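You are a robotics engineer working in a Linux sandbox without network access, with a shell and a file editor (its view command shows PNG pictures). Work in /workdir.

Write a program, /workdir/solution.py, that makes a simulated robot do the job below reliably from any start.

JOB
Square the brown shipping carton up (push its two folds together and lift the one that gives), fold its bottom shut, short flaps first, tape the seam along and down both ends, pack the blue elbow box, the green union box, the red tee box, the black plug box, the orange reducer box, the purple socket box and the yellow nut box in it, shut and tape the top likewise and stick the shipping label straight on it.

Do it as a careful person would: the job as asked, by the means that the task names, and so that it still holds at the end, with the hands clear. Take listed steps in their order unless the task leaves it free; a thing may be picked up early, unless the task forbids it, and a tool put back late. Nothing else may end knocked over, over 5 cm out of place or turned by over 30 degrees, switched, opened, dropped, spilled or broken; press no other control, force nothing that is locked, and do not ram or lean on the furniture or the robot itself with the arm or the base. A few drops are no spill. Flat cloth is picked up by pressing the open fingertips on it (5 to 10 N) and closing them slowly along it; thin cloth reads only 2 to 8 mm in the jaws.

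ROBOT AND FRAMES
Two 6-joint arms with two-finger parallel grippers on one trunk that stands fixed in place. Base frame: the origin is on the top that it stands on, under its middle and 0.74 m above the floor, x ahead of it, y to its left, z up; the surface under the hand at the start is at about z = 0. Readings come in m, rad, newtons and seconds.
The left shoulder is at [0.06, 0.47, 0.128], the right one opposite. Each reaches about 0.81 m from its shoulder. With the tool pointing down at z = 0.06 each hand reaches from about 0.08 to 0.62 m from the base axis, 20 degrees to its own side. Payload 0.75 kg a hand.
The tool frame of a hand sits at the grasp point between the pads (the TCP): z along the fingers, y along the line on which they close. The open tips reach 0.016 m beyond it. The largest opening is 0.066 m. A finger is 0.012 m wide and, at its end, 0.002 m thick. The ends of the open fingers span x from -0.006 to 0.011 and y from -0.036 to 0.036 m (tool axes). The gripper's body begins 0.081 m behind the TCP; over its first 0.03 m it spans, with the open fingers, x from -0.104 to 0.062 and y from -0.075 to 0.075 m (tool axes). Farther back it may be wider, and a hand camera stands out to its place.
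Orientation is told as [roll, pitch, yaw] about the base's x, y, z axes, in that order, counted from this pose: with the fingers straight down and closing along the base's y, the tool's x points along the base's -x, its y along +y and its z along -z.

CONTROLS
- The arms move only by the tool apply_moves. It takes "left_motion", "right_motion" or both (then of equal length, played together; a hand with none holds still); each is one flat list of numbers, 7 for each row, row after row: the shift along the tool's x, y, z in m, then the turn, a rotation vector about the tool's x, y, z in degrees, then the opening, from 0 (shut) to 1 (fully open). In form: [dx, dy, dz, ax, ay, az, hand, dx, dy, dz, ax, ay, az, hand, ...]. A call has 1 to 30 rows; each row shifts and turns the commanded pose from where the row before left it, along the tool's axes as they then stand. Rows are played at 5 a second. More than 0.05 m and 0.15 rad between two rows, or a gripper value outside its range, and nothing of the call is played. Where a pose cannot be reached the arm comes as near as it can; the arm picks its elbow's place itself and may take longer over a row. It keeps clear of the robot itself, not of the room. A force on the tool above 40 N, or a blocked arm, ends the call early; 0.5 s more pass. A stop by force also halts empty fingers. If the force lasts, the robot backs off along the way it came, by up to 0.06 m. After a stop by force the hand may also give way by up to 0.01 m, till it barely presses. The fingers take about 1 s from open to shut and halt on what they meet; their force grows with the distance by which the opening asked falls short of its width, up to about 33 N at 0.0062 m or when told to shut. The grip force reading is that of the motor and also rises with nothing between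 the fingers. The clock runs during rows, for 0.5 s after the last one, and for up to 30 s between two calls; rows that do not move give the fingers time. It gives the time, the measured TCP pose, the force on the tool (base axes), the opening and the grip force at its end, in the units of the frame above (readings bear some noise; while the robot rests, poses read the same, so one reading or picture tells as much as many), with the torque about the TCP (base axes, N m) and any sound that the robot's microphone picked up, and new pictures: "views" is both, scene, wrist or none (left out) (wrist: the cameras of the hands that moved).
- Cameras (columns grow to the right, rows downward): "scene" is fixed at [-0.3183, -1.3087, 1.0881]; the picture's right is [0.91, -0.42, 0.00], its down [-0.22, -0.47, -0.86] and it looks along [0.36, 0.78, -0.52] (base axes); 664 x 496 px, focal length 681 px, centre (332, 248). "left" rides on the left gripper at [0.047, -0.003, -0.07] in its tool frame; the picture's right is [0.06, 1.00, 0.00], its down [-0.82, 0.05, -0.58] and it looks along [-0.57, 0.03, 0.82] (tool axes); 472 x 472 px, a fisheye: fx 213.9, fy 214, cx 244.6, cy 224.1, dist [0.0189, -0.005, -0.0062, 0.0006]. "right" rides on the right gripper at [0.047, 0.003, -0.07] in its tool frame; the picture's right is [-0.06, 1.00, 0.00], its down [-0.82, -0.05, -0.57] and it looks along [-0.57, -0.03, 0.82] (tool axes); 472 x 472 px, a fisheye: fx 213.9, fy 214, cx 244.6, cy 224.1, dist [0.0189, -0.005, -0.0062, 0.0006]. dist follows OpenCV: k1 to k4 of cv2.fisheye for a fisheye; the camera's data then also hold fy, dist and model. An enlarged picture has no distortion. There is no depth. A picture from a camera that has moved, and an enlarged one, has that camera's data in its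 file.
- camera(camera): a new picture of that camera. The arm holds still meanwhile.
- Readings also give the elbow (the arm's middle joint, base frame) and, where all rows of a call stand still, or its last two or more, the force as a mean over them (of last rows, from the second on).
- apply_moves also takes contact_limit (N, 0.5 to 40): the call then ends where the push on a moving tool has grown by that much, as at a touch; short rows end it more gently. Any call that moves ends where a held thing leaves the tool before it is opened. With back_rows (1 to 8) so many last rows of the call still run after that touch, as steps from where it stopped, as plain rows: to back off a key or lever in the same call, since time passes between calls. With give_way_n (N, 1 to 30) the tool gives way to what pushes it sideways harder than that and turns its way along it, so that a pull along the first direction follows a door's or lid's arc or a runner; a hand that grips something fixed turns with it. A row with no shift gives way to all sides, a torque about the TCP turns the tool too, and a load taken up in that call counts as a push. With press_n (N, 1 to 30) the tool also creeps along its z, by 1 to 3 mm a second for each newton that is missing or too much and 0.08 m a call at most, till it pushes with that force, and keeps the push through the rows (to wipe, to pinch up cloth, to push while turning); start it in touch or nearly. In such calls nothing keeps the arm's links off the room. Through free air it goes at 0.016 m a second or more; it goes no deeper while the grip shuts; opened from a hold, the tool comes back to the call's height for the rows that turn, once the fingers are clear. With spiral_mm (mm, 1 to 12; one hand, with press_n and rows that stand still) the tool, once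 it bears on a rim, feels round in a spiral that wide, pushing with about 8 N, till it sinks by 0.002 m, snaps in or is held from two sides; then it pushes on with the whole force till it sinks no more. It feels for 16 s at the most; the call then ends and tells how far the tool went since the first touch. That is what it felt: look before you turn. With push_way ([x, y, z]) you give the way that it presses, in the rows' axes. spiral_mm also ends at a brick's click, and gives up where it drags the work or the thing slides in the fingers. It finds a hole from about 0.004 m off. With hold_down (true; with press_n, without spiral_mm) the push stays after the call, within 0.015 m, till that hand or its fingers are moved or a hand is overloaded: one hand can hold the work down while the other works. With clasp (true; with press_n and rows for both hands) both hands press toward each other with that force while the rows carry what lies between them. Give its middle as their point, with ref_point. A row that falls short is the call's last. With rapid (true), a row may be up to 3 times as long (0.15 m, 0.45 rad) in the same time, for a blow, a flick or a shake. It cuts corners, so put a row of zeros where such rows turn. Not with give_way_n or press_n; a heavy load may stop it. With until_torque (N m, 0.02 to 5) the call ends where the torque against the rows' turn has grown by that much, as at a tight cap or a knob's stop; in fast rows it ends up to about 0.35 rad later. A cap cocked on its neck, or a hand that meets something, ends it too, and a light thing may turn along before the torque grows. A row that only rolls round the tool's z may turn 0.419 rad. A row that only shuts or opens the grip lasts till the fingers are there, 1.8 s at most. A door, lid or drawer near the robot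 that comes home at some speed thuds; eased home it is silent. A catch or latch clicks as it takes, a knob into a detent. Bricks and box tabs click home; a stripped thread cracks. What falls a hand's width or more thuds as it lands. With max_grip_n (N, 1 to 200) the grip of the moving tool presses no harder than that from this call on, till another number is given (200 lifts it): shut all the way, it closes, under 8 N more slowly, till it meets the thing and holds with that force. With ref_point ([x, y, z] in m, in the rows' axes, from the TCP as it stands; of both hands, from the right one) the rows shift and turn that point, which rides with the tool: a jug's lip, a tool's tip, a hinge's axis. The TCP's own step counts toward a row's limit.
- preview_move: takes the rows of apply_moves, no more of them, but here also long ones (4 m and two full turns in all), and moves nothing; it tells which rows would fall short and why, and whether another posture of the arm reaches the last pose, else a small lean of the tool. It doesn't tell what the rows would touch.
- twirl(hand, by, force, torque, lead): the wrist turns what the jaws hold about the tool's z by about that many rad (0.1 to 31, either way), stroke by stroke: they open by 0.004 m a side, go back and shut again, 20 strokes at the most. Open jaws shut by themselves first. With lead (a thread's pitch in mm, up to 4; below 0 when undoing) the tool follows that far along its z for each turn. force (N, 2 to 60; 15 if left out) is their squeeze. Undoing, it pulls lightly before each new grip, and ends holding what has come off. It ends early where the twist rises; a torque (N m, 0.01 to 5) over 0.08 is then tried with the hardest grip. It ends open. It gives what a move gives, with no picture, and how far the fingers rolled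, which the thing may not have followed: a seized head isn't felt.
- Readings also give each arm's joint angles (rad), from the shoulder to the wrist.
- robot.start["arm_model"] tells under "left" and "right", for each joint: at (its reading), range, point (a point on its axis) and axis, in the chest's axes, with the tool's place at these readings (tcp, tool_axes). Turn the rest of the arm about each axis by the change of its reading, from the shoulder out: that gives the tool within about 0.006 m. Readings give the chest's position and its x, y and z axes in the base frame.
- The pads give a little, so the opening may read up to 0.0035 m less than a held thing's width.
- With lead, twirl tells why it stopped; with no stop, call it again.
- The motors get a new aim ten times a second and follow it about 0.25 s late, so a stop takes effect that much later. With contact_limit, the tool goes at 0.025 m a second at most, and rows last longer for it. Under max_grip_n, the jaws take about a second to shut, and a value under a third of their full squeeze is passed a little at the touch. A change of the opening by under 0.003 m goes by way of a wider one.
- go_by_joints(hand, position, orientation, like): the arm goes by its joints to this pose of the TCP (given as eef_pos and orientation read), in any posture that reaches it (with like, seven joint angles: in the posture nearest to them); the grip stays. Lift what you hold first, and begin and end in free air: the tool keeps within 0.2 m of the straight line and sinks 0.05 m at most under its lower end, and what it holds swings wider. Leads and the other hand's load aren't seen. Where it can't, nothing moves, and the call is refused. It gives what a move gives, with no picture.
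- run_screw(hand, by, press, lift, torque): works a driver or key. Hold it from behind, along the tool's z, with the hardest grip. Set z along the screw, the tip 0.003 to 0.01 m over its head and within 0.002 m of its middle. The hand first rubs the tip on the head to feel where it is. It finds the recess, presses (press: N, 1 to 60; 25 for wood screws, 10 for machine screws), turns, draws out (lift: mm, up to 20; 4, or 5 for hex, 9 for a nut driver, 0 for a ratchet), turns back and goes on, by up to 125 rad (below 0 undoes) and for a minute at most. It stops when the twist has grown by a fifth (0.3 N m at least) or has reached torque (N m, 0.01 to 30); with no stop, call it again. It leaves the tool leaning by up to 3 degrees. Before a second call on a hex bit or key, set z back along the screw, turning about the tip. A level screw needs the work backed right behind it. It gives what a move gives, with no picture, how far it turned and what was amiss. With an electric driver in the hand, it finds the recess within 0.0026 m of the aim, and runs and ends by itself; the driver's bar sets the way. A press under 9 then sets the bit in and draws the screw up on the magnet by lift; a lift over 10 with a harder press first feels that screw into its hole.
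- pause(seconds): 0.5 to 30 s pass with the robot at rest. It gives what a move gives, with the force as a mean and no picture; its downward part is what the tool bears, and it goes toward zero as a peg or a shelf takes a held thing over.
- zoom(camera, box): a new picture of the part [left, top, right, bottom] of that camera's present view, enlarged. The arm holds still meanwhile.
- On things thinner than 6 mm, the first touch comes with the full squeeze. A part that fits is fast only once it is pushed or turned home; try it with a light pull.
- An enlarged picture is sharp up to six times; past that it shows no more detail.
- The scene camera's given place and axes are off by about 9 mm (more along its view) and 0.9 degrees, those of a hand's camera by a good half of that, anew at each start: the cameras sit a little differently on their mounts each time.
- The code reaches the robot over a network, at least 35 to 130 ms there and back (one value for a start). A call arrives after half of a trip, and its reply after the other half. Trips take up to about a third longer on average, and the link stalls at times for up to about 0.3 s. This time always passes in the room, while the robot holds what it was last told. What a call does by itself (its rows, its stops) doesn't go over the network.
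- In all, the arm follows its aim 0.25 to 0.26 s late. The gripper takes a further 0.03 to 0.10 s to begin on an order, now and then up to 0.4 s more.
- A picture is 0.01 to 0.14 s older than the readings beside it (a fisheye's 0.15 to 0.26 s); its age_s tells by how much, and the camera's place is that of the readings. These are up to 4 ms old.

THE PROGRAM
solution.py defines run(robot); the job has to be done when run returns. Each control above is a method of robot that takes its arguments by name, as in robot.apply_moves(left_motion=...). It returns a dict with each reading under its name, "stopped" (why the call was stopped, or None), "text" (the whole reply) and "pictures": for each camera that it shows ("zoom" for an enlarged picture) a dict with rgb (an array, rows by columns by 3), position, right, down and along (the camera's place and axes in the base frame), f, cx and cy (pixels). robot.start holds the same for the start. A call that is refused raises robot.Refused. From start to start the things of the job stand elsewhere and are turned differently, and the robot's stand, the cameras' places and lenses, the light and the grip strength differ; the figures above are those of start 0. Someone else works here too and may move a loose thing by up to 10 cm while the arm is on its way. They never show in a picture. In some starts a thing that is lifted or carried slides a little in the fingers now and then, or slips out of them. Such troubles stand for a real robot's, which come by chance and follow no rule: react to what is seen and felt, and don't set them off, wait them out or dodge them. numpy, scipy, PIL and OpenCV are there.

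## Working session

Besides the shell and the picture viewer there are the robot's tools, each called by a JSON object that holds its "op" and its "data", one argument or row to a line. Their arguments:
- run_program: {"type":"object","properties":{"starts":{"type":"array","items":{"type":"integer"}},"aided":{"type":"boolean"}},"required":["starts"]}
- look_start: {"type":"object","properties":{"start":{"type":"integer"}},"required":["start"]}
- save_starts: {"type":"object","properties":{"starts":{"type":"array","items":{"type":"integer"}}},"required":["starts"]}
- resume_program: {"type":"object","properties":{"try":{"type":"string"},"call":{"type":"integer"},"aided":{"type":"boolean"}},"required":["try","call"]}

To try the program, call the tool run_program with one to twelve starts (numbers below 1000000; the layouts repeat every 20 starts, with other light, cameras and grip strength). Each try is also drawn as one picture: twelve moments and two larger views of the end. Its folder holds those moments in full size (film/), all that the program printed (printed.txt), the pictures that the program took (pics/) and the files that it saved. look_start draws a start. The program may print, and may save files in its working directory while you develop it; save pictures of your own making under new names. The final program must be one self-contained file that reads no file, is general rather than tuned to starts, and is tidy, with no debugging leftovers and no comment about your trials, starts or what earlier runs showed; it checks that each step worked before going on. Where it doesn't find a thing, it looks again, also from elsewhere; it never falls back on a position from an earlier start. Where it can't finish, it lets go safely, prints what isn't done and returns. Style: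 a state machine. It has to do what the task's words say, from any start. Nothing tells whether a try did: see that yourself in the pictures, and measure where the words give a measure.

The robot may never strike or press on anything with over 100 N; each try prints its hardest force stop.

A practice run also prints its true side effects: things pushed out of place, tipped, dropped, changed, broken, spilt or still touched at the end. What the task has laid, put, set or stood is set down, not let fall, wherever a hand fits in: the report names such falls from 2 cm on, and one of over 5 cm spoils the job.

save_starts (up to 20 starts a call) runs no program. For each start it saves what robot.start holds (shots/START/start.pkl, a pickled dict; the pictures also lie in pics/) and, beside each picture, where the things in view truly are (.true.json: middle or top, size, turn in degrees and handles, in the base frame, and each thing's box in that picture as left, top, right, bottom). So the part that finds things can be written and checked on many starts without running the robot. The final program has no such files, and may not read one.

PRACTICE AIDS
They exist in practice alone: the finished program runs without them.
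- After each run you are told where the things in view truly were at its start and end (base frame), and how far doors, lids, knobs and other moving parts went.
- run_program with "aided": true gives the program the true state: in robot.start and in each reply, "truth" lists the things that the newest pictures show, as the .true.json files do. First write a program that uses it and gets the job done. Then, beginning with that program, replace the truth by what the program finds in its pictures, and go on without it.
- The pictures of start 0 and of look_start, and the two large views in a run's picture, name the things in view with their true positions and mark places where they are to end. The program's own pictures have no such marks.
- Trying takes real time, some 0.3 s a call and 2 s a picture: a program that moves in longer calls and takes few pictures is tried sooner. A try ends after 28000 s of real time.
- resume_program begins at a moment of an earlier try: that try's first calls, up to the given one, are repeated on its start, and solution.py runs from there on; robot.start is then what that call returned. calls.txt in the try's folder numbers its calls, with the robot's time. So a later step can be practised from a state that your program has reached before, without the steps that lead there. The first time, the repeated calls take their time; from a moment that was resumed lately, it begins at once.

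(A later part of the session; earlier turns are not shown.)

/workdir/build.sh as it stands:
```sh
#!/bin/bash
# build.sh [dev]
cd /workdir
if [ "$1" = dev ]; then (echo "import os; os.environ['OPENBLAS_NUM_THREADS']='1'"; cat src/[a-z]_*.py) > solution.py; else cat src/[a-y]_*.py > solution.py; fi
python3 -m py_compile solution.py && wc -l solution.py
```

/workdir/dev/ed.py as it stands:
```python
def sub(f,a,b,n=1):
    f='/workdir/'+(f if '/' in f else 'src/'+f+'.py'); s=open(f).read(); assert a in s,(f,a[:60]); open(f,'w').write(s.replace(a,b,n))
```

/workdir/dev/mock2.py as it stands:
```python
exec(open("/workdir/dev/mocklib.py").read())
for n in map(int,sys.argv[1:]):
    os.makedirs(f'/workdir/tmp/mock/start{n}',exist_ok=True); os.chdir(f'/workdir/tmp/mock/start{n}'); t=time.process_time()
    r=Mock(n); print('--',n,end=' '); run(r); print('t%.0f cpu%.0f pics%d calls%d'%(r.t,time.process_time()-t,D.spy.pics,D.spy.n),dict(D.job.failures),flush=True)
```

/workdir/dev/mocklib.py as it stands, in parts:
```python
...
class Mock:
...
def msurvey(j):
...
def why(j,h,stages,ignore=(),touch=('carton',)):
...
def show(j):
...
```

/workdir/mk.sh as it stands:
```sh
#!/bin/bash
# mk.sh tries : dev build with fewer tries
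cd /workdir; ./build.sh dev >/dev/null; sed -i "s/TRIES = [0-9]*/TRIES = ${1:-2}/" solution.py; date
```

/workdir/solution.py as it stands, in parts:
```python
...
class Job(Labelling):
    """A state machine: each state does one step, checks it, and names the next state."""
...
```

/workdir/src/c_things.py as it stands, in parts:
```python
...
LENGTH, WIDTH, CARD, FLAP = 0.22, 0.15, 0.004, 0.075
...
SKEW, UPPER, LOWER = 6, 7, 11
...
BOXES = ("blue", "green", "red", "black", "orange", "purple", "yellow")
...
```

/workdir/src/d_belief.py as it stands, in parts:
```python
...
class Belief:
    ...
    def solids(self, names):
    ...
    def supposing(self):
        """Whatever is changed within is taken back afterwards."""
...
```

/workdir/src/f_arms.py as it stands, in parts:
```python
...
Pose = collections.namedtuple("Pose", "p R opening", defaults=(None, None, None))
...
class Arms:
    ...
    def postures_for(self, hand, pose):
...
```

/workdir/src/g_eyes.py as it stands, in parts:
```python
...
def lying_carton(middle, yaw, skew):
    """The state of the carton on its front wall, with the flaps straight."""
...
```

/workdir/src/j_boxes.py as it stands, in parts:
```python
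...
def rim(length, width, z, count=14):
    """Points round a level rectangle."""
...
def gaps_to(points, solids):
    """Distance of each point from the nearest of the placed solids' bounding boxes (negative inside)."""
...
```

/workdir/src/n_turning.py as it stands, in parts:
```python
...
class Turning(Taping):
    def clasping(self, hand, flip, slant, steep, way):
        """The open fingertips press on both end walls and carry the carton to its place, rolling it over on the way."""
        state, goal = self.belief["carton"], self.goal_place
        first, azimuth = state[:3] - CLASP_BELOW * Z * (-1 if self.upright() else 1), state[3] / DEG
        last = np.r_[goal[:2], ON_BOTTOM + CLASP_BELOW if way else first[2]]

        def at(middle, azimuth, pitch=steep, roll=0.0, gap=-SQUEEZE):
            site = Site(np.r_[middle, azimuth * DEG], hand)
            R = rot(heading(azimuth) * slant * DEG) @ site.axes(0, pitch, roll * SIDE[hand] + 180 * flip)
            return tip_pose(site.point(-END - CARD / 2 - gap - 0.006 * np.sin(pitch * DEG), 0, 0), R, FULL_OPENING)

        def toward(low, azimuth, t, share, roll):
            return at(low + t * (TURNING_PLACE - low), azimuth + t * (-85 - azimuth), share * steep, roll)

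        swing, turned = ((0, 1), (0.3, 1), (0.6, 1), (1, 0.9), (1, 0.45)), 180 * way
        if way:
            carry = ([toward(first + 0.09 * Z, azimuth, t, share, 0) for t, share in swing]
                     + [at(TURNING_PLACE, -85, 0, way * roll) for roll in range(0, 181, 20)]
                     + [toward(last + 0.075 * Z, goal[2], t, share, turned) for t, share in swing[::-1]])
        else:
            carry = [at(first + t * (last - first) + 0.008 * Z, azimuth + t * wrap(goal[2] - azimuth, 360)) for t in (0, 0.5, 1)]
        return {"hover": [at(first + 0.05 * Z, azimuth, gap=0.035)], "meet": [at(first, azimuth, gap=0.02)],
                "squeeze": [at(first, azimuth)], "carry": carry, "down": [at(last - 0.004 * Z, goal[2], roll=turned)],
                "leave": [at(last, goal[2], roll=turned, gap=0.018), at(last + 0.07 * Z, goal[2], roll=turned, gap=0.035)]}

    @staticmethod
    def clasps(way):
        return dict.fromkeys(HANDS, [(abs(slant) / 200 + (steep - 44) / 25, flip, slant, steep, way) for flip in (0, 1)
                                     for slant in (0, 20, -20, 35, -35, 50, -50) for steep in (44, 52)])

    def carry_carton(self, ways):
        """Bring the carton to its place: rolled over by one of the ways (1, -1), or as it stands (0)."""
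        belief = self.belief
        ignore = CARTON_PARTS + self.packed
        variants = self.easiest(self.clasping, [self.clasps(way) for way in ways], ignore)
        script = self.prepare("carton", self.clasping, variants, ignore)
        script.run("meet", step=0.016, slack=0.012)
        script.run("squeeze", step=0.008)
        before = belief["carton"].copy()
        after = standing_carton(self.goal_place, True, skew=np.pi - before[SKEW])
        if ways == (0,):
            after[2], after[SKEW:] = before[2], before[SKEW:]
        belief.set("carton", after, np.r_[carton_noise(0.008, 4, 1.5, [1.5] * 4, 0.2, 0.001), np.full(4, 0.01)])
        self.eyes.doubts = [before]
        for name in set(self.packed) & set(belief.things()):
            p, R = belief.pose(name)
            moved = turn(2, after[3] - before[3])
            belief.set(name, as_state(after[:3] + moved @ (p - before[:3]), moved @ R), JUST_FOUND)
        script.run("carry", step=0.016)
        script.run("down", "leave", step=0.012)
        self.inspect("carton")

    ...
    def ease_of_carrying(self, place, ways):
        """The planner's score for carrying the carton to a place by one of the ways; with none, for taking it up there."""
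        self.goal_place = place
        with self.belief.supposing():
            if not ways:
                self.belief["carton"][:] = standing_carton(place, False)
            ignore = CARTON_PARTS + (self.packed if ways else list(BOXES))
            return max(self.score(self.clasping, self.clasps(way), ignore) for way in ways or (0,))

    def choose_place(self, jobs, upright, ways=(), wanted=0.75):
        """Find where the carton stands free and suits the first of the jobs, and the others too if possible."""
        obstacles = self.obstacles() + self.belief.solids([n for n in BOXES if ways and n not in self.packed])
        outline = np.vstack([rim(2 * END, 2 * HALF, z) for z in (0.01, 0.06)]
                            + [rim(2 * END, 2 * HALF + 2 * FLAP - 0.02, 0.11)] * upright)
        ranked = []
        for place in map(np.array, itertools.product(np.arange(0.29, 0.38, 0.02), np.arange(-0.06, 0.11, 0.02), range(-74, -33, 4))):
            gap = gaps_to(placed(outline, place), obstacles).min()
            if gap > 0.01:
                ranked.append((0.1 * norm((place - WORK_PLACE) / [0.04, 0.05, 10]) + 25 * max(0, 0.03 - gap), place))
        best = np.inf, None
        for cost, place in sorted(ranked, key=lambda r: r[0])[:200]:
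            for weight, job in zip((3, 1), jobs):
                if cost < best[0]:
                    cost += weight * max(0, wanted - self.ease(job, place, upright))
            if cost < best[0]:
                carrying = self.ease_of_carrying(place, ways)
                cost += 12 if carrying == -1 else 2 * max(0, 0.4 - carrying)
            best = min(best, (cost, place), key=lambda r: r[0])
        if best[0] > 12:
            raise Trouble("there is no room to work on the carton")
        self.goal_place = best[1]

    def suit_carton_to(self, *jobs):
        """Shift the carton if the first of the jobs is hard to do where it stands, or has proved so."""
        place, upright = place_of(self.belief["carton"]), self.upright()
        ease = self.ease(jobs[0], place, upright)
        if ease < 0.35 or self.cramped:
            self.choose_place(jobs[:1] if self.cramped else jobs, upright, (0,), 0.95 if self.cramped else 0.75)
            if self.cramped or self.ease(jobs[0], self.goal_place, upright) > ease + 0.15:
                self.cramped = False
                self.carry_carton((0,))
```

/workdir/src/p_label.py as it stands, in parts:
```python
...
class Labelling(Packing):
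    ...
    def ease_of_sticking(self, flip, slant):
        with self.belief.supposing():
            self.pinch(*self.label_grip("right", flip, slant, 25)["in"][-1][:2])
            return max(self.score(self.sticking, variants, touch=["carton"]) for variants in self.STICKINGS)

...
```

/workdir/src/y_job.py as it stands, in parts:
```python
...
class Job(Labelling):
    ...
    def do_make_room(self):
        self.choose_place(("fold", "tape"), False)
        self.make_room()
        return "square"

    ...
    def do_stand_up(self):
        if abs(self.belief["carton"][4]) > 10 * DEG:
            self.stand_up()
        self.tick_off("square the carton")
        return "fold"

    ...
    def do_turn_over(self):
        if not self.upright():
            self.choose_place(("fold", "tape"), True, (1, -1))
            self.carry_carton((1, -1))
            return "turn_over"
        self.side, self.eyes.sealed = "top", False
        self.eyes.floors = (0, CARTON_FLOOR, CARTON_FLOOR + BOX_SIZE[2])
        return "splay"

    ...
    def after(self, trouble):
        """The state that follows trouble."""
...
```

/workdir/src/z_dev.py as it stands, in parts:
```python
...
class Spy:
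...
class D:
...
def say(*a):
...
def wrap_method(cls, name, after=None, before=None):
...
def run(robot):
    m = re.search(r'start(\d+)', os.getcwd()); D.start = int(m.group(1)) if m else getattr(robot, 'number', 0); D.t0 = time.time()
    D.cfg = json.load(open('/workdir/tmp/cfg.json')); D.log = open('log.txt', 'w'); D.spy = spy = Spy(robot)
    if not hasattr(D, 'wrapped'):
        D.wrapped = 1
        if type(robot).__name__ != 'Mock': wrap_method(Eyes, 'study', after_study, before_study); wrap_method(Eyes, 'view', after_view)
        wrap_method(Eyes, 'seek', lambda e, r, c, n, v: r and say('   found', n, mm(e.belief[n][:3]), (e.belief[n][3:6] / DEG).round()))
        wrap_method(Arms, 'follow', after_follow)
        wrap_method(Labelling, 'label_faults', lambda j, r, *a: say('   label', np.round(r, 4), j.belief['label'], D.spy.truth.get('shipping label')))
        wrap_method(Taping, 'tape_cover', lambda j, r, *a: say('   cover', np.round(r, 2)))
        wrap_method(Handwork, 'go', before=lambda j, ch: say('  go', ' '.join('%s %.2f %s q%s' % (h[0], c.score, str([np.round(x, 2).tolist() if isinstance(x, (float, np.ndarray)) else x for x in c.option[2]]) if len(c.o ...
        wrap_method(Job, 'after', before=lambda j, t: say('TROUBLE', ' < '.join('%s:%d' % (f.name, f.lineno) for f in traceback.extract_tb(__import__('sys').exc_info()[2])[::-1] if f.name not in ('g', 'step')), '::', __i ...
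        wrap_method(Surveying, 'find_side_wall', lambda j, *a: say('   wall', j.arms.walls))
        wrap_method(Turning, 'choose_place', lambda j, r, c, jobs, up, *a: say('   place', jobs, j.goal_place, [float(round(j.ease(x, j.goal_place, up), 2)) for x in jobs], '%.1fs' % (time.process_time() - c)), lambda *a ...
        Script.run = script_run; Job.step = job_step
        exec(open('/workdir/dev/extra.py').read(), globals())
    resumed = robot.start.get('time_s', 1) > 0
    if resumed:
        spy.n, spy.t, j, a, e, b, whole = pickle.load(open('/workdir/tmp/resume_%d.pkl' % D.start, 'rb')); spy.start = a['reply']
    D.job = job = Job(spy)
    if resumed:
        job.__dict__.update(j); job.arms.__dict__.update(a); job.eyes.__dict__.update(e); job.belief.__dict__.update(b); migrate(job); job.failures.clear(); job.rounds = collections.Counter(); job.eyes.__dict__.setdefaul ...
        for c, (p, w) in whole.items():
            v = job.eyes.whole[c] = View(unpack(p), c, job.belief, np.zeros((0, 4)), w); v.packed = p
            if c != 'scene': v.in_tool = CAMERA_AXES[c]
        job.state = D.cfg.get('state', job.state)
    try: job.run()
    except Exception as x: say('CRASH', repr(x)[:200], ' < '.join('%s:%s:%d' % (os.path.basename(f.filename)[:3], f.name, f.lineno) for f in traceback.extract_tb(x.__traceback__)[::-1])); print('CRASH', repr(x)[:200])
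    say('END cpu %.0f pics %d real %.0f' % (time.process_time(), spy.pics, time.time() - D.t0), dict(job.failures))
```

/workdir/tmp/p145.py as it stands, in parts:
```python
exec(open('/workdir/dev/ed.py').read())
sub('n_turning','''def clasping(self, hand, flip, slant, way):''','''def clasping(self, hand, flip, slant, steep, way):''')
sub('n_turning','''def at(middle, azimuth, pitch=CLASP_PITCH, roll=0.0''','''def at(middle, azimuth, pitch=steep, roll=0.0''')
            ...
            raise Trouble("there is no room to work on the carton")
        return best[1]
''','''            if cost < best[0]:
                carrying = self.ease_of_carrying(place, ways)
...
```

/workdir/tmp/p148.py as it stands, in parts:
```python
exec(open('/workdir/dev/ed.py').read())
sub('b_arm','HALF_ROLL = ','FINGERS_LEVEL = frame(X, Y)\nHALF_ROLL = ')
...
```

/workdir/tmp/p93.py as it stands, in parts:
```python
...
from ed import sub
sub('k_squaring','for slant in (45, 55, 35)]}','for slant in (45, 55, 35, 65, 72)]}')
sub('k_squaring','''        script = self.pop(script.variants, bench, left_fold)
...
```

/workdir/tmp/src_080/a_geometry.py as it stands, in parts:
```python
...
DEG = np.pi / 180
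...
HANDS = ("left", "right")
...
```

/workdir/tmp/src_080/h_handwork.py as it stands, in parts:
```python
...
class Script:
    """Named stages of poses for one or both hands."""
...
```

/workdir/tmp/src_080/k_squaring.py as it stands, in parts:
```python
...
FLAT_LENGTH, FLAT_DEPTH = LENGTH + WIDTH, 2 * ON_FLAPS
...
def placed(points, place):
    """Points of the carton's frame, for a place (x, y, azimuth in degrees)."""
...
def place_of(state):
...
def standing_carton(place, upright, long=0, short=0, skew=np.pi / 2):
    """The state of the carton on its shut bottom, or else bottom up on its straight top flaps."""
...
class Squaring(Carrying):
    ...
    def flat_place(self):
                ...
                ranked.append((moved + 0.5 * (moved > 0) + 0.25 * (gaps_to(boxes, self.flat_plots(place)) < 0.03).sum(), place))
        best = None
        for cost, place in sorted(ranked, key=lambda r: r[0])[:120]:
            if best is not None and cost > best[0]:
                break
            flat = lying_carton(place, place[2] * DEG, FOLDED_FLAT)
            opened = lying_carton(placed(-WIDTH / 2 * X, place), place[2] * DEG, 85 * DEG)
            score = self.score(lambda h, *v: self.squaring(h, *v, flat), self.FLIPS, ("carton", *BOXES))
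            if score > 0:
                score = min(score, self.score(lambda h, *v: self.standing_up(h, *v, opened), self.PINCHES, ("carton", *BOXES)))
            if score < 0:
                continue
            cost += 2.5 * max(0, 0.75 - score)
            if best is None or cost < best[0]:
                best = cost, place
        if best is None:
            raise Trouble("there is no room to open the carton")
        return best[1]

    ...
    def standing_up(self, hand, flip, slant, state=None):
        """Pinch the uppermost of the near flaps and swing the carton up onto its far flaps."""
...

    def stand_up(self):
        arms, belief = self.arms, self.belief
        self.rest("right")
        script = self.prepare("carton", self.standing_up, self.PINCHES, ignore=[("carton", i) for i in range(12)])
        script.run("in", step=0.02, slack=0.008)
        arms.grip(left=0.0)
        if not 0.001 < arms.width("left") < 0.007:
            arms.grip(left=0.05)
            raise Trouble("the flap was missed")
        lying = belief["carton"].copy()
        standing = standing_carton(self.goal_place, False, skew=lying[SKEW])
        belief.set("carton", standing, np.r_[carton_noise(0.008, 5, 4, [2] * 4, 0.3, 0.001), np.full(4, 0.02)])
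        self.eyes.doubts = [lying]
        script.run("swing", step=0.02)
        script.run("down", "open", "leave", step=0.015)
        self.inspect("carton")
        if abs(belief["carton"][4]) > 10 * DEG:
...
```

View /workdir/runs/082_start16/pics/000_scene.png

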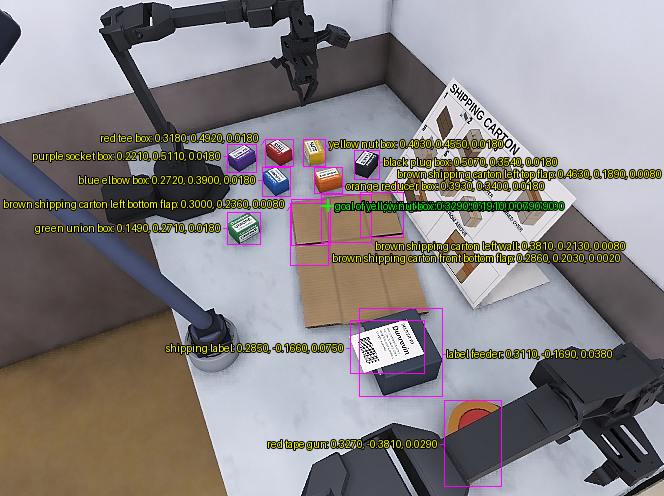

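```bash
cd /workdir; cat > tmp/t19.py <<'E'
exec(open("/workdir/dev/mocklib.py").read())
os.chdir('/workdir/tmp/mock/x'); n=16; D.start=n; D.spy=Spy(Mock(n)); D.job=j=Job(D.spy); msurvey(j); b=j.belief; show(j)
j.goal_place=np.array((0.31,0.04,-46),float)
for place in [np.array([0.33,0.18,-120]),np.array([0.3,0.2,-110]),np.array([0.27,0.22,-100]),np.array([0.33,0.22,-110])]:
    opened = lying_carton(placed(-WIDTH / 2 * X, place), place[2] * DEG, 85 * DEG); print(place)
    for c,*v in j.PINCHES['left']:
        st=j.standing_up('left',*v,opened); poses=[p for ps in st.values() for p in ps]
        P=j.arms.postures_for('left',Pose(np.array([p.p for p in poses]),np.array([p.R for p in poses])))
        print('   ',v,why(j,'left',st,("carton",*BOXES)),[(np.abs(np.diff(q,axis=0)).max().round(2),np.abs(q[:,4]).min().round(2)) for q in P])
        if v==[False,55] and P: print(P[0].round(1))
E
python3 tmp/t19.py | sed 's/np.float64//g'
```

```text
carton [351 107   7] [-106.   90.    0.]; gun [ 327 -381   29] [15.  0.  0.]; feeder [ 311 -169   36] [-96.   0.   0.]; leaflet [539  30   0] [ 0.  0. 30.]; blue [272 390  18] [101.   0.   0.]; green [149 271  18] [16.  0.  0.]; red [318 492  18] [108.   0.   0.]; black [507 354  18] [-144.    0.    0.]; orange [393 340  18] [177.   0.   0.]; purple [221 511  18] [-158.    0.    0.]; yellow [403 455  18] [-96.   0.   0.]; walls [0.665 0.683]
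[   0.33    0.18 -120.  ]
    [False, 45] lost@swing7 | m0.00 j6@swing2 g26@hover0 [((3.85), (0.06)), ((6.13), (0.06))]
    [False, 55] lost@swing1 | m-0.01 j6@swing1 g0@hover0 [((4.17), (0.05)), ((6.17), (0.05))]
[[ 0.7 -0.3  2.8 -1.3  1.6 -2.2]
 [ 0.1 -0.2  2.8 -1.8  1.3 -2.1]
 [-0.5 -0.6  2.7 -2.   0.6 -2.6]
 [-0.9 -0.6  2.5  2.2  0.1 -0.9]
 [-1.1 -0.4  2.3  1.1  0.4  0.1]
 [-1.1 -0.2  2.   0.8  0.6  0.2]
 [-1.1 -0.1  1.8  0.6  0.8  0.2]
 [-1.1 -0.   1.6  0.4  0.9  0.2]
 [-1.   0.   1.5  0.3  1.   0.1]
 [-1.   0.   1.5  0.2  1.  -0. ]
 [-0.9 -0.   1.7  0.1  0.9 -0.2]
 [-0.9 -0.   1.7  0.1  0.8 -0.2]
 [-0.9 -0.   1.7  0.1  0.8 -0.2]
 [-0.9 -0.   1.7  0.1  0.8 -0.2]
 [-0.9 -0.1  1.6  0.1  1.1 -0.2]]
    [False, 35] lost@swing2 | lost@swing4 [((5.97), (0.14)), ((6.04), (0.14))]
    [False, 65] lost@swing1 | m0.17 j2@hover0 g-18@hover0 [((4.23), (0.23)), ((6.18), (0.23))]
    [False, 72] lost@swing0 | lost@swing0 [((4.57), (0.3)), ((6.18), (0.3))]
    [True, 45] m0.00 j6@swing2 g42@hover0 | lost@swing7 [((6.13), (0.06)), ((4.1), (0.06))]
    [True, 55] m-0.01 j6@swing1 g18@hover0 | lost@swing1 [((6.17), (0.05)), ((2.11), (0.05))]
    [True, 35] lost@swing7 | lost@swing2 [((6.04), (0.14)), ((5.97), (0.14))]
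    [True, 65] m-0.02 j3@swing8 g-10@hover0 | lost@swing1 [((6.18), (0.23)), ((2.05), (0.23))]
    [True, 72] lost@swing0 | lost@swing0 [((6.18), (0.3)), ((1.72), (0.3))]
[   0.3    0.2 -110. ]
    [False, 45] lost@swing1 | m0.01 j6@swing1 g-22@hover0 [((3.93), (0.07)), ((6.18), (0.07))]
    [False, 55] lost@swing0 | lost@swing0 [((4.61), (0.12)), ((6.22), (0.12))]
[[ 1.3 -0.6  3.  -0.9  1.9 -2.2]
 [ 0.2 -0.7  3.  -1.8  1.2 -2.3]
 [-0.9 -0.9  2.8  2.8  0.1 -1.3]
 [-1.2 -0.7  2.6  1.5  0.4 -0.3]
 [-1.3 -0.5  2.3  1.2  0.6 -0.2]
 [-1.2 -0.3  2.   0.9  0.7 -0. ]
 [-1.2 -0.2  1.8  0.7  0.8  0.1]
 [-1.1 -0.1  1.6  0.5  0.9  0.1]
 [-1.   0.   1.6  0.4  1.   0. ]
 [-1.   0.   1.6  0.2  1.  -0.1]
 [-0.9 -0.   1.7  0.1  0.9 -0.2]
 [-0.9 -0.   1.7  0.1  0.8 -0.2]
 [-0.9 -0.   1.7  0.1  0.8 -0.2]
 [-0.9 -0.   1.7  0.1  0.8 -0.2]
 [-0.9 -0.1  1.6  0.1  1.1 -0.2]]
    [False, 35] lost@swing7 | m-0.02 j6@swing2 g-19@hover0 [((3.13), (0.04)), ((6.11), (0.04))]
    [False, 65] lost@in0 | lost@in0 []
    [False, 72] lost@in0 | lost@in0 []
    [True, 45] m0.01 j6@swing1 g-22@hover0 | lost@swing1 [((6.18), (0.07)), ((2.35), (0.07))]
    [True, 55] lost@swing0 | lost@swing0 [((6.22), (0.12)), ((1.67), (0.12))]
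    [True, 35] m-0.02 j6@swing2 g1@hover0 | lost@swing7 [((6.11), (0.04)), ((3.33), (0.04))]
    [True, 65] lost@in0 | lost@in0 []
    [True, 72] lost@in0 | lost@in0 []
[   0.27    0.22 -100.  ]
    [False, 45] lost@in0 | lost@in0 []
    [False, 55] lost@in0 | lost@in0 []
    [False, 35] lost@swing0 | m-0.20 j4@hover0 g-35@in0 [((5.46), (0.13)), ((2.92), (0.13))]
    [False, 65] lost@in0 | lost@in0 []
    [False, 72] m0.01 j0@hover0 g-35@in0 | m-0.18 j4@hover0 g-35@in0 [((0.77), (1.24)), ((0.77), (1.24))]
    [True, 45] lost@in0 | lost@in0 []
    [True, 55] lost@in0 | lost@in0 []
    [True, 35] m0.04 j2@in0 g-35@in0 | lost@swing0 [((3.37), (0.13)), ((5.46), (0.13))]
    [True, 65] lost@in0 | lost@in0 []
    [True, 72] m-0.08 j5@swing5 g-35@in0 | m-0.18 j4@hover0 g-35@in0 [((0.77), (1.24)), ((0.77), (1.24))]
[   0.33    0.22 -110.  ]
    [False, 45] lost@swing7 | m0.08 j4@hover0 g-17@hover0 [((3.15), (0.15)), ((6.16), (0.15))]
    [False, 55] lost@swing1 | m0.06 j4@hover0 g-22@hover0 [((3.43), (0.26)), ((6.19), (0.26))]
[[ 1.1 -0.5  2.9 -1.1  1.8 -2.2]
 [ 0.3 -0.4  2.9 -1.7  1.3 -2.2]
 [-0.5 -0.9  2.8 -2.   0.3 -2.7]
 [-1.  -0.7  2.6  1.5  0.3 -0.2]
 [-1.2 -0.5  2.3  1.2  0.5 -0.1]
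 [-1.2 -0.3  2.   0.9  0.7  0.1]
 [-1.1 -0.2  1.8  0.6  0.8  0.1]
 [-1.1 -0.1  1.6  0.5  0.9  0.1]
 [-1.  -0.   1.6  0.3  1.   0. ]
 [-1.   0.   1.6  0.2  1.  -0.1]
 [-0.9 -0.   1.7  0.1  0.9 -0.2]
 [-0.9 -0.   1.7  0.1  0.8 -0.2]
 [-0.9 -0.   1.7  0.1  0.8 -0.2]
 [-0.9 -0.   1.7  0.1  0.8 -0.2]
 [-0.9 -0.1  1.6  0.1  1.1 -0.2]]
    [False, 35] lost@swing2 | m0.07 j4@hover0 g5@hover0 [((5.97), (0.13)), ((6.08), (0.13))]
    [False, 65] lost@swing0 | m-0.08 j4@hover0 g-27@hover0 [((3.99), (0.26)), ((6.2), (0.26))]
    [False, 72] lost@in0 | lost@in0 []
    [True, 45] m0.09 j6@swing1 g3@hover0 | lost@swing7 [((6.16), (0.15)), ((3.38), (0.15))]
    [True, 55] m0.02 j3@leave0 g-22@hover0 | lost@swing1 [((6.19), (0.26)), ((2.86), (0.26))]
    [True, 35] m0.07 j6@swing3 g30@hover0 | lost@swing2 [((6.08), (0.13)), ((5.97), (0.13))]
    [True, 65] m-0.02 j3@swing8 g-27@hover0 | lost@swing0 [((6.2), (0.26)), ((2.29), (0.26))]
    [True, 72] lost@in0 | lost@in0 []
```

```bash
cd /workdir; grep -n "def lying_carton" -A8 src/*.py | cut -d- -f3-; grep -n "goal_place" src/*.py | cut -c1-170; cat > tmp/p149.py <<'E'
exec(open('/workdir/dev/ed.py').read())
sub('n_turning','def clasping(self, hand, flip, slant, steep, way):','def clasping(self, hand, flip, slant, steep, way, goal):')
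sub('n_turning','''carry the carton to its place, rolling it over on the way."""
        state, goal = self.belief["carton"], self.goal_place
''','''carry the carton to a place, rolling it over on the way."""
        state = self.belief["carton"]
''')
sub('n_turning','''    def clasps(way):
        return dict.fromkeys(HANDS, [(abs(slant) / 200 + (steep - 44) / 25, flip, slant, steep, way) for flip in (0, 1)''','''    def clasps(way, goal):
        return dict.fromkeys(HANDS, [(abs(slant) / 200 + (steep - 44) / 25, flip, slant, steep, way, goal) for flip in (0, 1)''')
sub('n_turning','''    def carry_carton(self, ways):
        """Bring the carton to its place: rolled over by one of the ways (1, -1), or as it stands (0)."""''','''    def carry_carton(self, goal, ways):
        """Bring the carton to a place: rolled over by one of the ways (1, -1), or as it is (0)."""''')
sub('n_turning','[self.clasps(way) for way in ways], ignore)','[self.clasps(way, goal) for way in ways], ignore)')
sub('n_turning','standing_carton(self.goal_place, True, skew=np.pi - before[SKEW])','standing_carton(goal, True, skew=np.pi - before[SKEW])')
sub('n_turning','after[2], after[SKEW:] = before[2], before[SKEW:]','after[2], after[4:] = before[2], before[4:]')
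sub('n_turning','''        self.goal_place = place
        with self.belief.supposing():''','''        with self.belief.supposing():''')
sub('n_turning','self.clasps(way), ignore) for way','self.clasps(way, place), ignore) for way')
sub('n_turning','''        self.goal_place = best[1]
''','''        return best[1]
''')
sub('n_turning','''            self.choose_place(jobs[:1] if self.cramped else jobs, upright, (0,), 0.95 if self.cramped else 0.75)
            if self.cramped or self.ease(jobs[0], self.goal_place, upright) > ease + 0.15:
                self.cramped = False
                self.carry_carton((0,))
''','''            goal = self.choose_place(jobs[:1] if self.cramped else jobs, upright, (0,), 0.95 if self.cramped else 0.75)
            if self.cramped or self.ease(jobs[0], goal, upright) > ease + 0.15:
                self.cramped = False
                self.carry_carton(goal, (0,))

    def suit_lying_carton(self):
        """Shift the opened carton if the left hand cannot well stand it up from where it lies."""
        state = self.belief["carton"]
        best = self.ease_of_standing_up(state) + 0.15, None
        if best[0] > 0.4:
            return
        obstacles, outline = self.obstacles() + self.belief.solids(BOXES), rim(LENGTH + 0.02, FLAT_DEPTH, 0.03)
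        for place in map(np.array, itertools.product((0.27, 0.3, 0.33), (0.1, 0.13, 0.16, 0.19), (-100, -90, -80))):
            if gaps_to(placed(outline, place), obstacles).min() > 0.012:
                ease = self.ease_of_standing_up(lying_carton(place, place[2] * DEG, state[SKEW]))
                if ease > best[0]:
                    best = max(best, (min(ease, self.ease_of_carrying(place, (0,)) + 0.3), place), key=lambda r: r[0])
        if best[1] is not None:
            self.carry_carton(best[1], (0,))
''')
sub('k_squaring','''            if score > 0:
                score = min(score, self.score(lambda h, *v: self.standing_up(h, *v, opened), self.PINCHES, ("carton", *BOXES)))
            if score < 0:
                continue
            cost += 2.5 * max(0, 0.75 - score)
''','''            if score < 0:
                continue
            cost += 2.5 * (max(0, 0.75 - score) + np.clip(0.6 - self.ease_of_standing_up(opened), 0, 0.5))
''')
sub('k_squaring','''    def stand_up(self):
''','''    def ease_of_standing_up(self, state):
        return self.score(lambda hand, *variant: self.standing_up(hand, *variant, state), self.PINCHES, ("carton", *BOXES))

    def stand_up(self):
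''')
sub('y_job','        self.choose_place(("fold", "tape"), False)','        self.goal_place = self.choose_place(("fold", "tape"), False)')
sub('y_job','''            self.choose_place(("fold", "tape"), True, (1, -1))
            self.carry_carton((1, -1))''','''            self.goal_place = self.choose_place(("fold", "tape"), True, (1, -1))
            self.carry_carton(self.goal_place, (1, -1))''')
sub('y_job','''            self.stand_up()
''','''            self.suit_lying_carton()
            self.stand_up()
''')
sub('z_dev',"say('   place', jobs, j.goal_place, [float(round(j.ease(x, j.goal_place, up), 2)) for x in jobs]","say('   place', jobs, r, [float(round(j.ease(x, r, up), 2)) for x in jobs]")
sub('z_dev',"        Script.run = script_run","        wrap_method(Squaring, 'flat_place', lambda j, r, c: say('   flat place', place_of(j.belief['carton']), r))\n        Script.run = script_run")
E
python3 tmp/p149.py; python3 dev/mock2.py 16 | cut -c1-200; grep -n "place\|go l\|=====" tmp/mock/start16/log.txt | sed -n 1,40p | cut -c1-220
```

```text
src/g_eyes.py:10:def lying_carton(middle, yaw, skew):
    """The state of the carton on its front wall, with the flaps straight."""
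    level = CARD + WIDTH / 2 * np.sin(skew)
    return np.r_[middle[:2], level, yaw, 90 * DEG, 0, skew, np.zeros(8)]


def framed_prints(view, height):
    """Middle and direction of the white patches in a black frame that, at this height, are the size of a box's print."""
    found, white = [], view.rgb.min(axis=2)
src/k_squaring.py:33:        return [plot(np.r_[self.goal_place[:2], 0], (self.goal_place[2] + turned) * DEG, 0.36, 0.2) for turned in (0, 45, 90, 135)]
src/k_squaring.py:204:        goal, skew = self.goal_place, state[SKEW]
src/k_squaring.py:231:        standing = standing_carton(self.goal_place, False, skew=lying[SKEW])
src/n_turning.py:11:        state, goal = self.belief["carton"], self.goal_place
src/n_turning.py:48:        after = standing_carton(self.goal_place, True, skew=np.pi - before[SKEW])
src/n_turning.py:81:        self.goal_place = place
src/n_turning.py:109:        self.goal_place = best[1]
src/n_turning.py:117:            if self.cramped or self.ease(jobs[0], self.goal_place, upright) > ease + 0.15:
src/y_job.py:14:        self.packed, self.goal_place = self.eyes.stowed, WORK_PLACE
src/z_dev.py:181:        wrap_method(Turning, 'choose_place', lambda j, r, c, jobs, up, *a: say('   place', jobs, j.goal_place, [float(round(j.ease(x, j.goal_place, up), 
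-- 16 The carton is packed, sealed and labelled.
t905 cpu59 pics192 calls347 {}
1:#0 t0 ===== survey cpu 1 pics 0 real 0
2:#4 t3 ===== make_room cpu 1 pics 0 real 0
3:#4 t3    place ('fold', 'tape') [  0.31   0.04 -46.  ] [0.77, 0.23] 19.2s
4:#4 t3    flat place [   0.351    0.107 -106.   ] [   0.3    0.2 -110. ]
5:#4 t3   go l 0.54 [1, 0, 0.07] q[-0.1  0.   2.   0.   1.1  1.6]
8:#8 t10   go l 0.99 [[0.46, 0.46, 90.0], 180] q[-0.   0.2  1.7  0.   1.3  1.5]
12:#12 t16   go l 0.98 [-1, 0, 0.07] q[-0.4 -0.3  2.4  0.   1.1  1. ]
15:#17 t22   go l 0.97 [[0.4, 0.54, 0.0], 180] q[0.2 0.  1.9 0.  1.2 0.2]
19:#21 t30   go l 0.86 [-1, 0, 0.07] q[-0.4  0.1  1.9  0.   1.1 -0.3]
22:#26 t36   go l 0.77 [[0.5, 0.54, 0.0], 180] q[0.1 0.4 1.4 0.  1.3 0.1]
26:#30 t43   go l 0.95 [1, 0, 0.07] q[-1.1 -0.3  2.4  0.   1.1 -1.4]
29:#35 t51   go l 0.98 [[0.12, 0.22, 0.0], 0] q[-1.3 -0.3  2.2  0.   1.2 -1.3]
33:#39 t56   go l 0.98 [15, 180, [0.3, 0.2, -110.0]] q[-0.5  0.2  1.8 -0.3  1.1 -1.7] r 0.97 [15, 180, [0.3, 0.2, -110.0]] q[ 1.1  0.5  1.3  0.1  1.1 -0.3]
37:#44 t67   go l 0.87  q[-0.8 -0.4  2.1  0.   1.2 -0. ] r 0.99  q[ 1.2  0.4  1.2 -0.   1.   0. ]
38:#46 t72 ===== square cpu 24 pics 26 real 23
39:#46 t72   go l 0.91 [False] q[ 0.1  0.1  2.  -0.6  1.3  0.7] r 0.76 [True] q[ 1.2  0.2  1.9 -0.   0.4 -1.5]
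61:#72 t157   go l 0.87  q[-0.7 -0.5  1.8  0.   1.6 -0. ] r 0.88  q[ 1.2  0.4  1.2 -0.   0.8  0. ]
62:#74 t161 ===== stand_up cpu 24 pics 34 real 23
63:#74 t161   go l 0.97 [1, 0, 44, 0, [0.3, 0.19, -80.0]] q[ 0.2  0.2  1.8 -0.6  1.6 -0.9] r 0.99 [0, 0, 44, 0, [0.3, 0.19, -80.0]] q[ 1.2  0.5  1.4 -0.   0.5  0. ]
69:#80 t174   go l 0.86  q[-0.9 -0.4  1.7  0.   1.5 -0. ] r 0.97  q[ 1.2  0.4  0.9 -0.   1.3  0. ]
70:#82 t182   go l 0.95 [False, 45] q[-2.2 -0.3  2.8  1.5  1.5 -0.9]
76:#90 t199   go l 0.99  q[-1.  -0.3  1.6  0.   1.3 -0. ] r 0.98  q[ 1.1 -0.   1.3 -0.   1.3  0. ]
77:#92 t203 ===== fold cpu 25 pics 45 real 25
78:#92 t203   go l 0.97 [0, 0, -45, 52] q[-1.4 -0.4  1.9  0.4  1.  -1.5] r 0.66 [0, -18, 45, 52] q[ 0.6  0.7  0.5  0.7  1.8 -0.4]
82:#98 t222 ===== fold cpu 25 pics 51 real 25
83:#98 t222   go l 0.97 [0, 0, 38] q[-1.1 -0.5  2.2  0.4  0.6 -0. ] r 0.98 [0, 0, 38] q[ 0.6  0.4  1.1  0.9  1.7 -0.7]
91:#108 t245 ===== fold cpu 26 pics 57 real 25
92:#108 t245   go l 0.96 [1, 0, 38] q[-0.5  0.   1.7 -0.8  1.1 -1. ] r 0.97 [1, 0, 38] q[0.8 0.3 1.4 0.9 1.5 1. ]
98:#116 t284 ===== fold cpu 26 pics 63 real 25
99:#116 t284    place ('tape',) [  0.35   0.04 -38.  ] [0.96] 0.9s
100:#116 t284   go l 0.96 [0, 0, 44, 0, [0.35, 0.04, -38.0]] q[-1.4 -0.4  2.4  0.8  0.6 -1.1] r 0.81 [1, 35, 44, 0, [0.35, 0.04, -38.0]] q[0.5 0.4 1.4 1.  1.2 0.7]
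106:#124 t301   go l 0.96  q[-1.  -0.2  1.5  0.   1.3 -0. ] r 0.96  q[ 1.1  0.   1.2 -0.   1.4  0. ]
107:#125 t306 ===== take_gun cpu 28 pics 69 real 27
112:#131 t324 ===== tape cpu 28 pics 73 real 27
113:#131 t324   go l 0.98 [0, 0, -50, 45] q[-1.1  0.2  1.2  0.2  1.2 -0.4] r 0.94 [14] q[ 0.6  0.2  1.5 -0.4 -0.6  0.5]
149:#150 t380 ===== return_gun cpu 28 pics 76 real 27
154:#156 t403 ===== check_tape cpu 28 pics 80 real 28
155:#156 t403   go l 0.95  q[-1.3 -0.3  1.8  0.3  1.3 -0.7] r 0.48  q[ 0.5  0.4  0.9  0.7  1.6 -1.2]
157:#159 t412 ===== turn_over cpu 28 pics 83 real 28
158:#159 t412    place ('fold', 'tape') [  0.33   0.04 -42.  ] [0.81, 0.9] 24.8s
```

```bash
cd /workdir; ./mk.sh 3; rm -rf tmp/src_083; cp -r src tmp/src_083
```

```text
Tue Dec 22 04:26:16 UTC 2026
```

{"op": "run_program", "data": {
  "starts": [10,11,12,13,14,15,16,17,18,19],
  "aided": true
}}

```text
start 10: the program ran to its end; ended at 996 s after 586 calls; force stops 0; side effects: none; picture: runs/083_start10/film.png
truly, at the start (base frame, m): brown shipping carton middle [0.381, 0.106, 0.002], turned -90.0 degrees; blue elbow box middle [0.335, 0.287, 0.018], turned -140.0 degrees; brown shipping carton inside top [0.336, 0.106, 0.079], turned -90.0 degrees; green union box middle [0.29, 0.414, 0.018], turned -81.0 degrees; red tee box middle [0.549, 0.378, 0.018], turned -123.0 degrees; black plug box middle [0.473, 0.454, 0.018], turned -174.0 degrees; orange reducer box middle [0.16, 0.297, 0.018], turned 15.0 degrees; purple socket box middle [0.225, 0.388, 0.018], turned 87.0 degrees; yellow nut box middle [0.174, 0.169, 0.018], turned -85.0 degrees; shipping label middle [0.243, -0.218, 0.075], turned -113.0 degrees; red tape gun middle [0.361, -0.424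, 0.029], turned 5.0 degrees; label feeder middle [0.267, -0.228, 0.038], turned -113.0 degrees; brown shipping carton left wall middle [0.381, 0.141, 0.008], turned to 2.0 degrees (shut 90.0, open 0.0); brown shipping carton left bottom flap middle [0.296, 0.142, 0.008], turned to 0.0 degrees (shut 90.0, open 0.0); brown shipping carton left top flap middle [0.466, 0.141, 0.008], turned to 0.0 degrees (shut 90.0, open 0.0); brown shipping carton front bottom flap middle [0.292, 0.106, 0.002], turned to 0.0 degrees (shut 90.0, open 0.0)
truly, at the end (base frame, m): brown shipping carton middle [0.375, 0.016, 0.052], turned -50.0 degrees; blue elbow box middle [0.308, -0.081, 0.024], turned 39.0 degrees; green union box middle [0.274, -0.037, 0.024], turned -139.0 degrees; red tee box middle [0.549, 0.378, 0.018], turned -123.0 degrees; black plug box middle [0.473, 0.454, 0.018], turned -174.0 degrees; orange reducer box middle [0.16, 0.297, 0.018], turned 15.0 degrees; purple socket box middle [0.306, 0.504, 0.018], turned -150.0 degrees; yellow nut box middle [0.11, 0.146, 0.018], turned -90.0 degrees; shipping label middle [0.243, -0.218, 0.075], turned -113.0 degrees; red tape gun middle [0.362, -0.427, 0.029], turned -8.0 degrees; label feeder middle [0.267, -0.228, 0.038], turned -113.0 degrees; brown shipping carton right top flap middle [0.39, -0.121, 0.137], turned to -0.0 degrees (shut 90.0, open 0.0); brown shipping carton right wall middle [0.39, -0.121, 0.052], turned to 87.5 degrees (shut 90.0, open 0.0); brown shipping carton back top flap middle [0.239, -0.106, 0.127], turned to -51.0 degrees (shut 90.0, open 0.0); brown shipping carton back wall middle [0.262, -0.087, 0.052], turned to 92.5 degrees (shut 90.0, open 0.0); brown shipping carton left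 top flap middle [0.247, 0.05, 0.137], turned to -0.2 degrees (shut 90.0, open 0.0)
truly, parts that move: brown shipping carton left wall turns from 90 (shut) to 0 (open) degrees: 2 at the start, 2 to 135 on the way, 87.5 at the end; brown shipping carton left bottom flap turns from 90 (shut) to 0 (open) degrees: 0 at the start, 0 to 103.9 on the way, 89.7 at the end; brown shipping carton left top flap turns from 90 (shut) to 0 (open) degrees: 0 at the start, -0.2 to 0 on the way, -0.2 at the end; brown shipping carton front bottom flap turns from 90 (shut) to 0 (open) degrees: 0 at the start, 0 to 90.4 on the way, 90.1 at the end; brown shipping carton front top flap turns from 90 (shut) to 0 (open) degrees: 0 at the start, -87.1 to 1.3 on the way, -50.3 at the end; brown shipping carton back wall turns from 90 (shut) to 0 (open) degrees: 178 at the start, 45 to 178 on the way, 92.5 at the end; brown shipping carton back bottom flap turns from 90 (shut) to 0 (open) degrees: 0 at the start, -3.4 to 90.3 on the way, 90 at the end; brown shipping carton right wall turns from 90 (shut) to 0 (open) degrees: 2 at the start, 2 to 135 on the way, 87.5 at the end
pack: the green is not to be seen
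pack: the green is not to be seen
pack: the green is not to be seen
Not done: pack the boxes, fold the top, tape the top, stick the label on straight and flat

start 11: the program ran to its end; ended at 635 s after 317 calls; force stops 0; side effects: none; picture: runs/083_start11/film.png
truly, at the start (base frame, m): brown shipping carton middle [0.348, 0.081, 0.002], turned -84.0 degrees; blue elbow box middle [0.357, 0.284, 0.018], turned -81.0 degrees; brown shipping carton inside top [0.303, 0.077, 0.079], turned -84.0 degrees; green union box middle [0.266, 0.449, 0.018], turned -173.0 degrees; red tee box middle [0.135, 0.048, 0.018], turned 167.0 degrees; black plug box middle [0.233, 0.343, 0.018], turned 175.0 degrees; orange reducer box middle [0.547, 0.212, 0.018], turned -9.0 degrees; purple socket box middle [0.142, 0.165, 0.018], turned 52.0 degrees; yellow nut box middle [0.454, 0.305, 0.018], turned 163.0 degrees; shipping label middle [0.372, -0.276, 0.075], turned -101.0 degrees; red tape gun middle [0.455, -0.487, 0.029], turned 1.0 degrees; label feeder middle [0.398, -0.281, 0.038], turned -101.0 degrees; brown shipping carton left wall middle [0.344, 0.116, 0.008], turned to 2.0 degrees (shut 90.0, open 0.0); brown shipping carton left bottom flap middle [0.26, 0.108, 0.008], turned to 0.0 degrees (shut 90.0, open 0.0); brown shipping carton left top flap middle [0.429, 0.125, 0.008], turned to 0.0 degrees (shut 90.0, open 0.0); brown shipping carton front bottom flap middle [0.259, 0.073, 0.002], turned to 0.0 degrees (shut 90.0, open 0.0)
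truly, at the end (base frame, m): brown shipping carton middle [0.385, -0.006, 0.052], turned -55.0 degrees; blue elbow box middle [0.336, -0.012, 0.024], turned -146.0 degrees; brown shipping carton inside top [0.322, -0.05, 0.008], turned -55.0 degrees; green union box middle [0.329, 0.422, 0.018], turned -171.0 degrees; red tee box middle [0.098, 0.096, 0.018], turned 179.0 degrees; black plug box middle [0.233, 0.343, 0.018], turned 175.0 degrees; orange reducer box middle [0.547, 0.212, 0.018], turned -9.0 degrees; purple socket box middle [0.142, 0.165, 0.018], turned 52.0 degrees; yellow nut box middle [0.454, 0.305, 0.018], turned 163.0 degrees; shipping label middle [0.372, -0.276, 0.075], turned -101.0 degrees; label feeder middle [0.398, -0.281, 0.038], turned -101.0 degrees; red tape gun middle [0.457, -0.488, 0.029], turned 1.0 degrees; brown shipping carton right top flap middle [0.388, -0.145, 0.137], turned to 0.0 degrees (shut 90.0, open 0.0); brown shipping carton right wall middle [0.388, -0.145, 0.052], turned to 87.5 degrees (shut 90.0, open 0.0); brown shipping carton back top flap middle [0.239, -0.116, 0.129], turned to -48.2 degrees (shut 90.0, open 0.0); brown shipping carton back wall middle [0.263, -0.1, 0.052], turned to 92.5 degrees (shut 90.0, open 0.0)
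truly, parts that move: brown shipping carton left wall turns from 90 (shut) to 0 (open) degrees: 2 at the start, 2 to 132.1 on the way, 87.5 at the end; brown shipping carton left bottom flap turns from 90 (shut) to 0 (open) degrees: 0 at the start, 0 to 101.5 on the way, 89.7 at the end; brown shipping carton left top flap turns from 90 (shut) to 0 (open) degrees: 0 at the start, 0 to 0 on the way, 0 at the end; brown shipping carton front bottom flap turns from 90 (shut) to 0 (open) degrees: 0 at the start, -1.5 to 90.3 on the way, 90.1 at the end; brown shipping carton front top flap turns from 90 (shut) to 0 (open) degrees: 0 at the start, -85.4 to 1.2 on the way, -49.5 at the end; brown shipping carton right wall turns from 90 (shut) to 0 (open) degrees: 2 at the start, 2 to 132.1 on the way, 87.5 at the end; brown shipping carton right bottom flap turns from 90 (shut) to 0 (open) degrees: -0 at the start, -0 to 92.6 on the way, 89.7 at the end; brown shipping carton back wall turns from 90 (shut) to 0 (open) degrees: 178 at the start, 47.9 to 178 on the way, 92.5 at the end
pack: the green box was missed
pack: the green box was missed
pack: the green box was missed
Not done: pack the boxes, fold the top, tape the top, stick the label on straight and flat

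start 12: the program ran to its end; ended at 737 s after 389 calls; force stops 0; side effects: none; picture: runs/083_start12/film.png
truly, at the start (base frame, m): brown shipping carton middle [0.364, 0.108, 0.002], turned -90.0 degrees; blue elbow box middle [0.27, 0.538, 0.018], turned -24.0 degrees; brown shipping carton inside top [0.319, 0.108, 0.079], turned -90.0 degrees; green union box middle [0.252, 0.298, 0.018], turned -36.0 degrees; red tee box middle [0.488, 0.435, 0.018], turned -62.0 degrees; black plug box middle [0.423, 0.347, 0.018], turned -146.0 degrees; orange reducer box middle [0.14, 0.148, 0.018], turned -14.0 degrees; purple socket box middle [0.256, 0.4, 0.018], turned 43.0 degrees; yellow nut box middle [0.599, 0.293, 0.018], turned 71.0 degrees; shipping label middle [0.307, -0.234, 0.075], turned -88.0 degrees; red tape gun middle [0.329, -0.403, 0.029], turned 11.0 degrees; label feeder middle [0.333, -0.233, 0.038], turned -88.0 degrees; orange t-shirt middle [0.23, -0.793, 0.026]; brown shipping carton left wall middle [0.364, 0.143, 0.008], turned to 2.0 degrees (shut 90.0, open 0.0); brown shipping carton left bottom flap middle [0.279, 0.143, 0.008], turned to 0.0 degrees (shut 90.0, open 0.0); brown shipping carton right top flap middle [0.45, -0.076, 0.004], turned to -0.0 degrees (shut 90.0, open 0.0)
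truly, at the end (base frame, m): brown shipping carton middle [0.391, 0.054, 0.052], turned -50.0 degrees; blue elbow box middle [0.327, -0.045, 0.024], turned 40.0 degrees; brown shipping carton inside top [0.332, 0.004, 0.008], turned -50.0 degrees; green union box middle [0.292, 0.002, 0.024], turned -140.0 degrees; red tee box middle [0.375, 0.004, 0.024], turned 42.0 degrees; black plug box middle [0.424, 0.387, 0.018], turned 30.0 degrees; orange reducer box middle [0.14, 0.148, 0.018], turned -14.0 degrees; purple socket box middle [0.352, 0.444, 0.018], turned 0.0 degrees; yellow nut box middle [0.599, 0.293, 0.018], turned 71.0 degrees; shipping label middle [0.307, -0.234, 0.075], turned -88.0 degrees; red tape gun middle [0.334, -0.404, 0.029], turned 29.0 degrees; label feeder middle [0.333, -0.233, 0.038], turned -88.0 degrees; brown shipping carton right top flap middle [0.407, -0.084, 0.137], turned to 0.0 degrees (shut 90.0, open 0.0); brown shipping carton left top flap middle [0.262, 0.086, 0.137], turned to 0.0 degrees (shut 90.0, open 0.0); brown shipping carton front top flap middle [0.413, 0.073, 0.127], turned to -50.7 degrees (shut 90.0, open 0.0); brown shipping carton back top flap middle [0.256, -0.07, 0.128], turned to -50.0 degrees (shut 90.0, open 0.0)
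truly, parts that move: brown shipping carton left wall turns from 90 (shut) to 0 (open) degrees: 2 at the start, 2 to 131 on the way, 87.5 at the end; brown shipping carton left bottom flap turns from 90 (shut) to 0 (open) degrees: 0 at the start, 0 to 102.9 on the way, 89.7 at the end; brown shipping carton right top flap turns from 90 (shut) to 0 (open) degrees: -0 at the start, -0 to -0 on the way, 0 at the end; brown shipping carton left top flap turns from 90 (shut) to 0 (open) degrees: 0 at the start, 0 to 0 on the way, 0 at the end; brown shipping carton front bottom flap turns from 90 (shut) to 0 (open) degrees: 0 at the start, -1.5 to 90.3 on the way, 90 at the end; brown shipping carton front top flap turns from 90 (shut) to 0 (open) degrees: 0 at the start, -87.4 to 0.5 on the way, -50.7 at the end; brown shipping carton back wall turns from 90 (shut) to 0 (open) degrees: 178 at the start, 50.7 to 178 on the way, 92.5 at the end; brown shipping carton back bottom flap turns from 90 (shut) to 0 (open) degrees: 0 at the start, -1.6 to 90.3 on the way, 90 at the end
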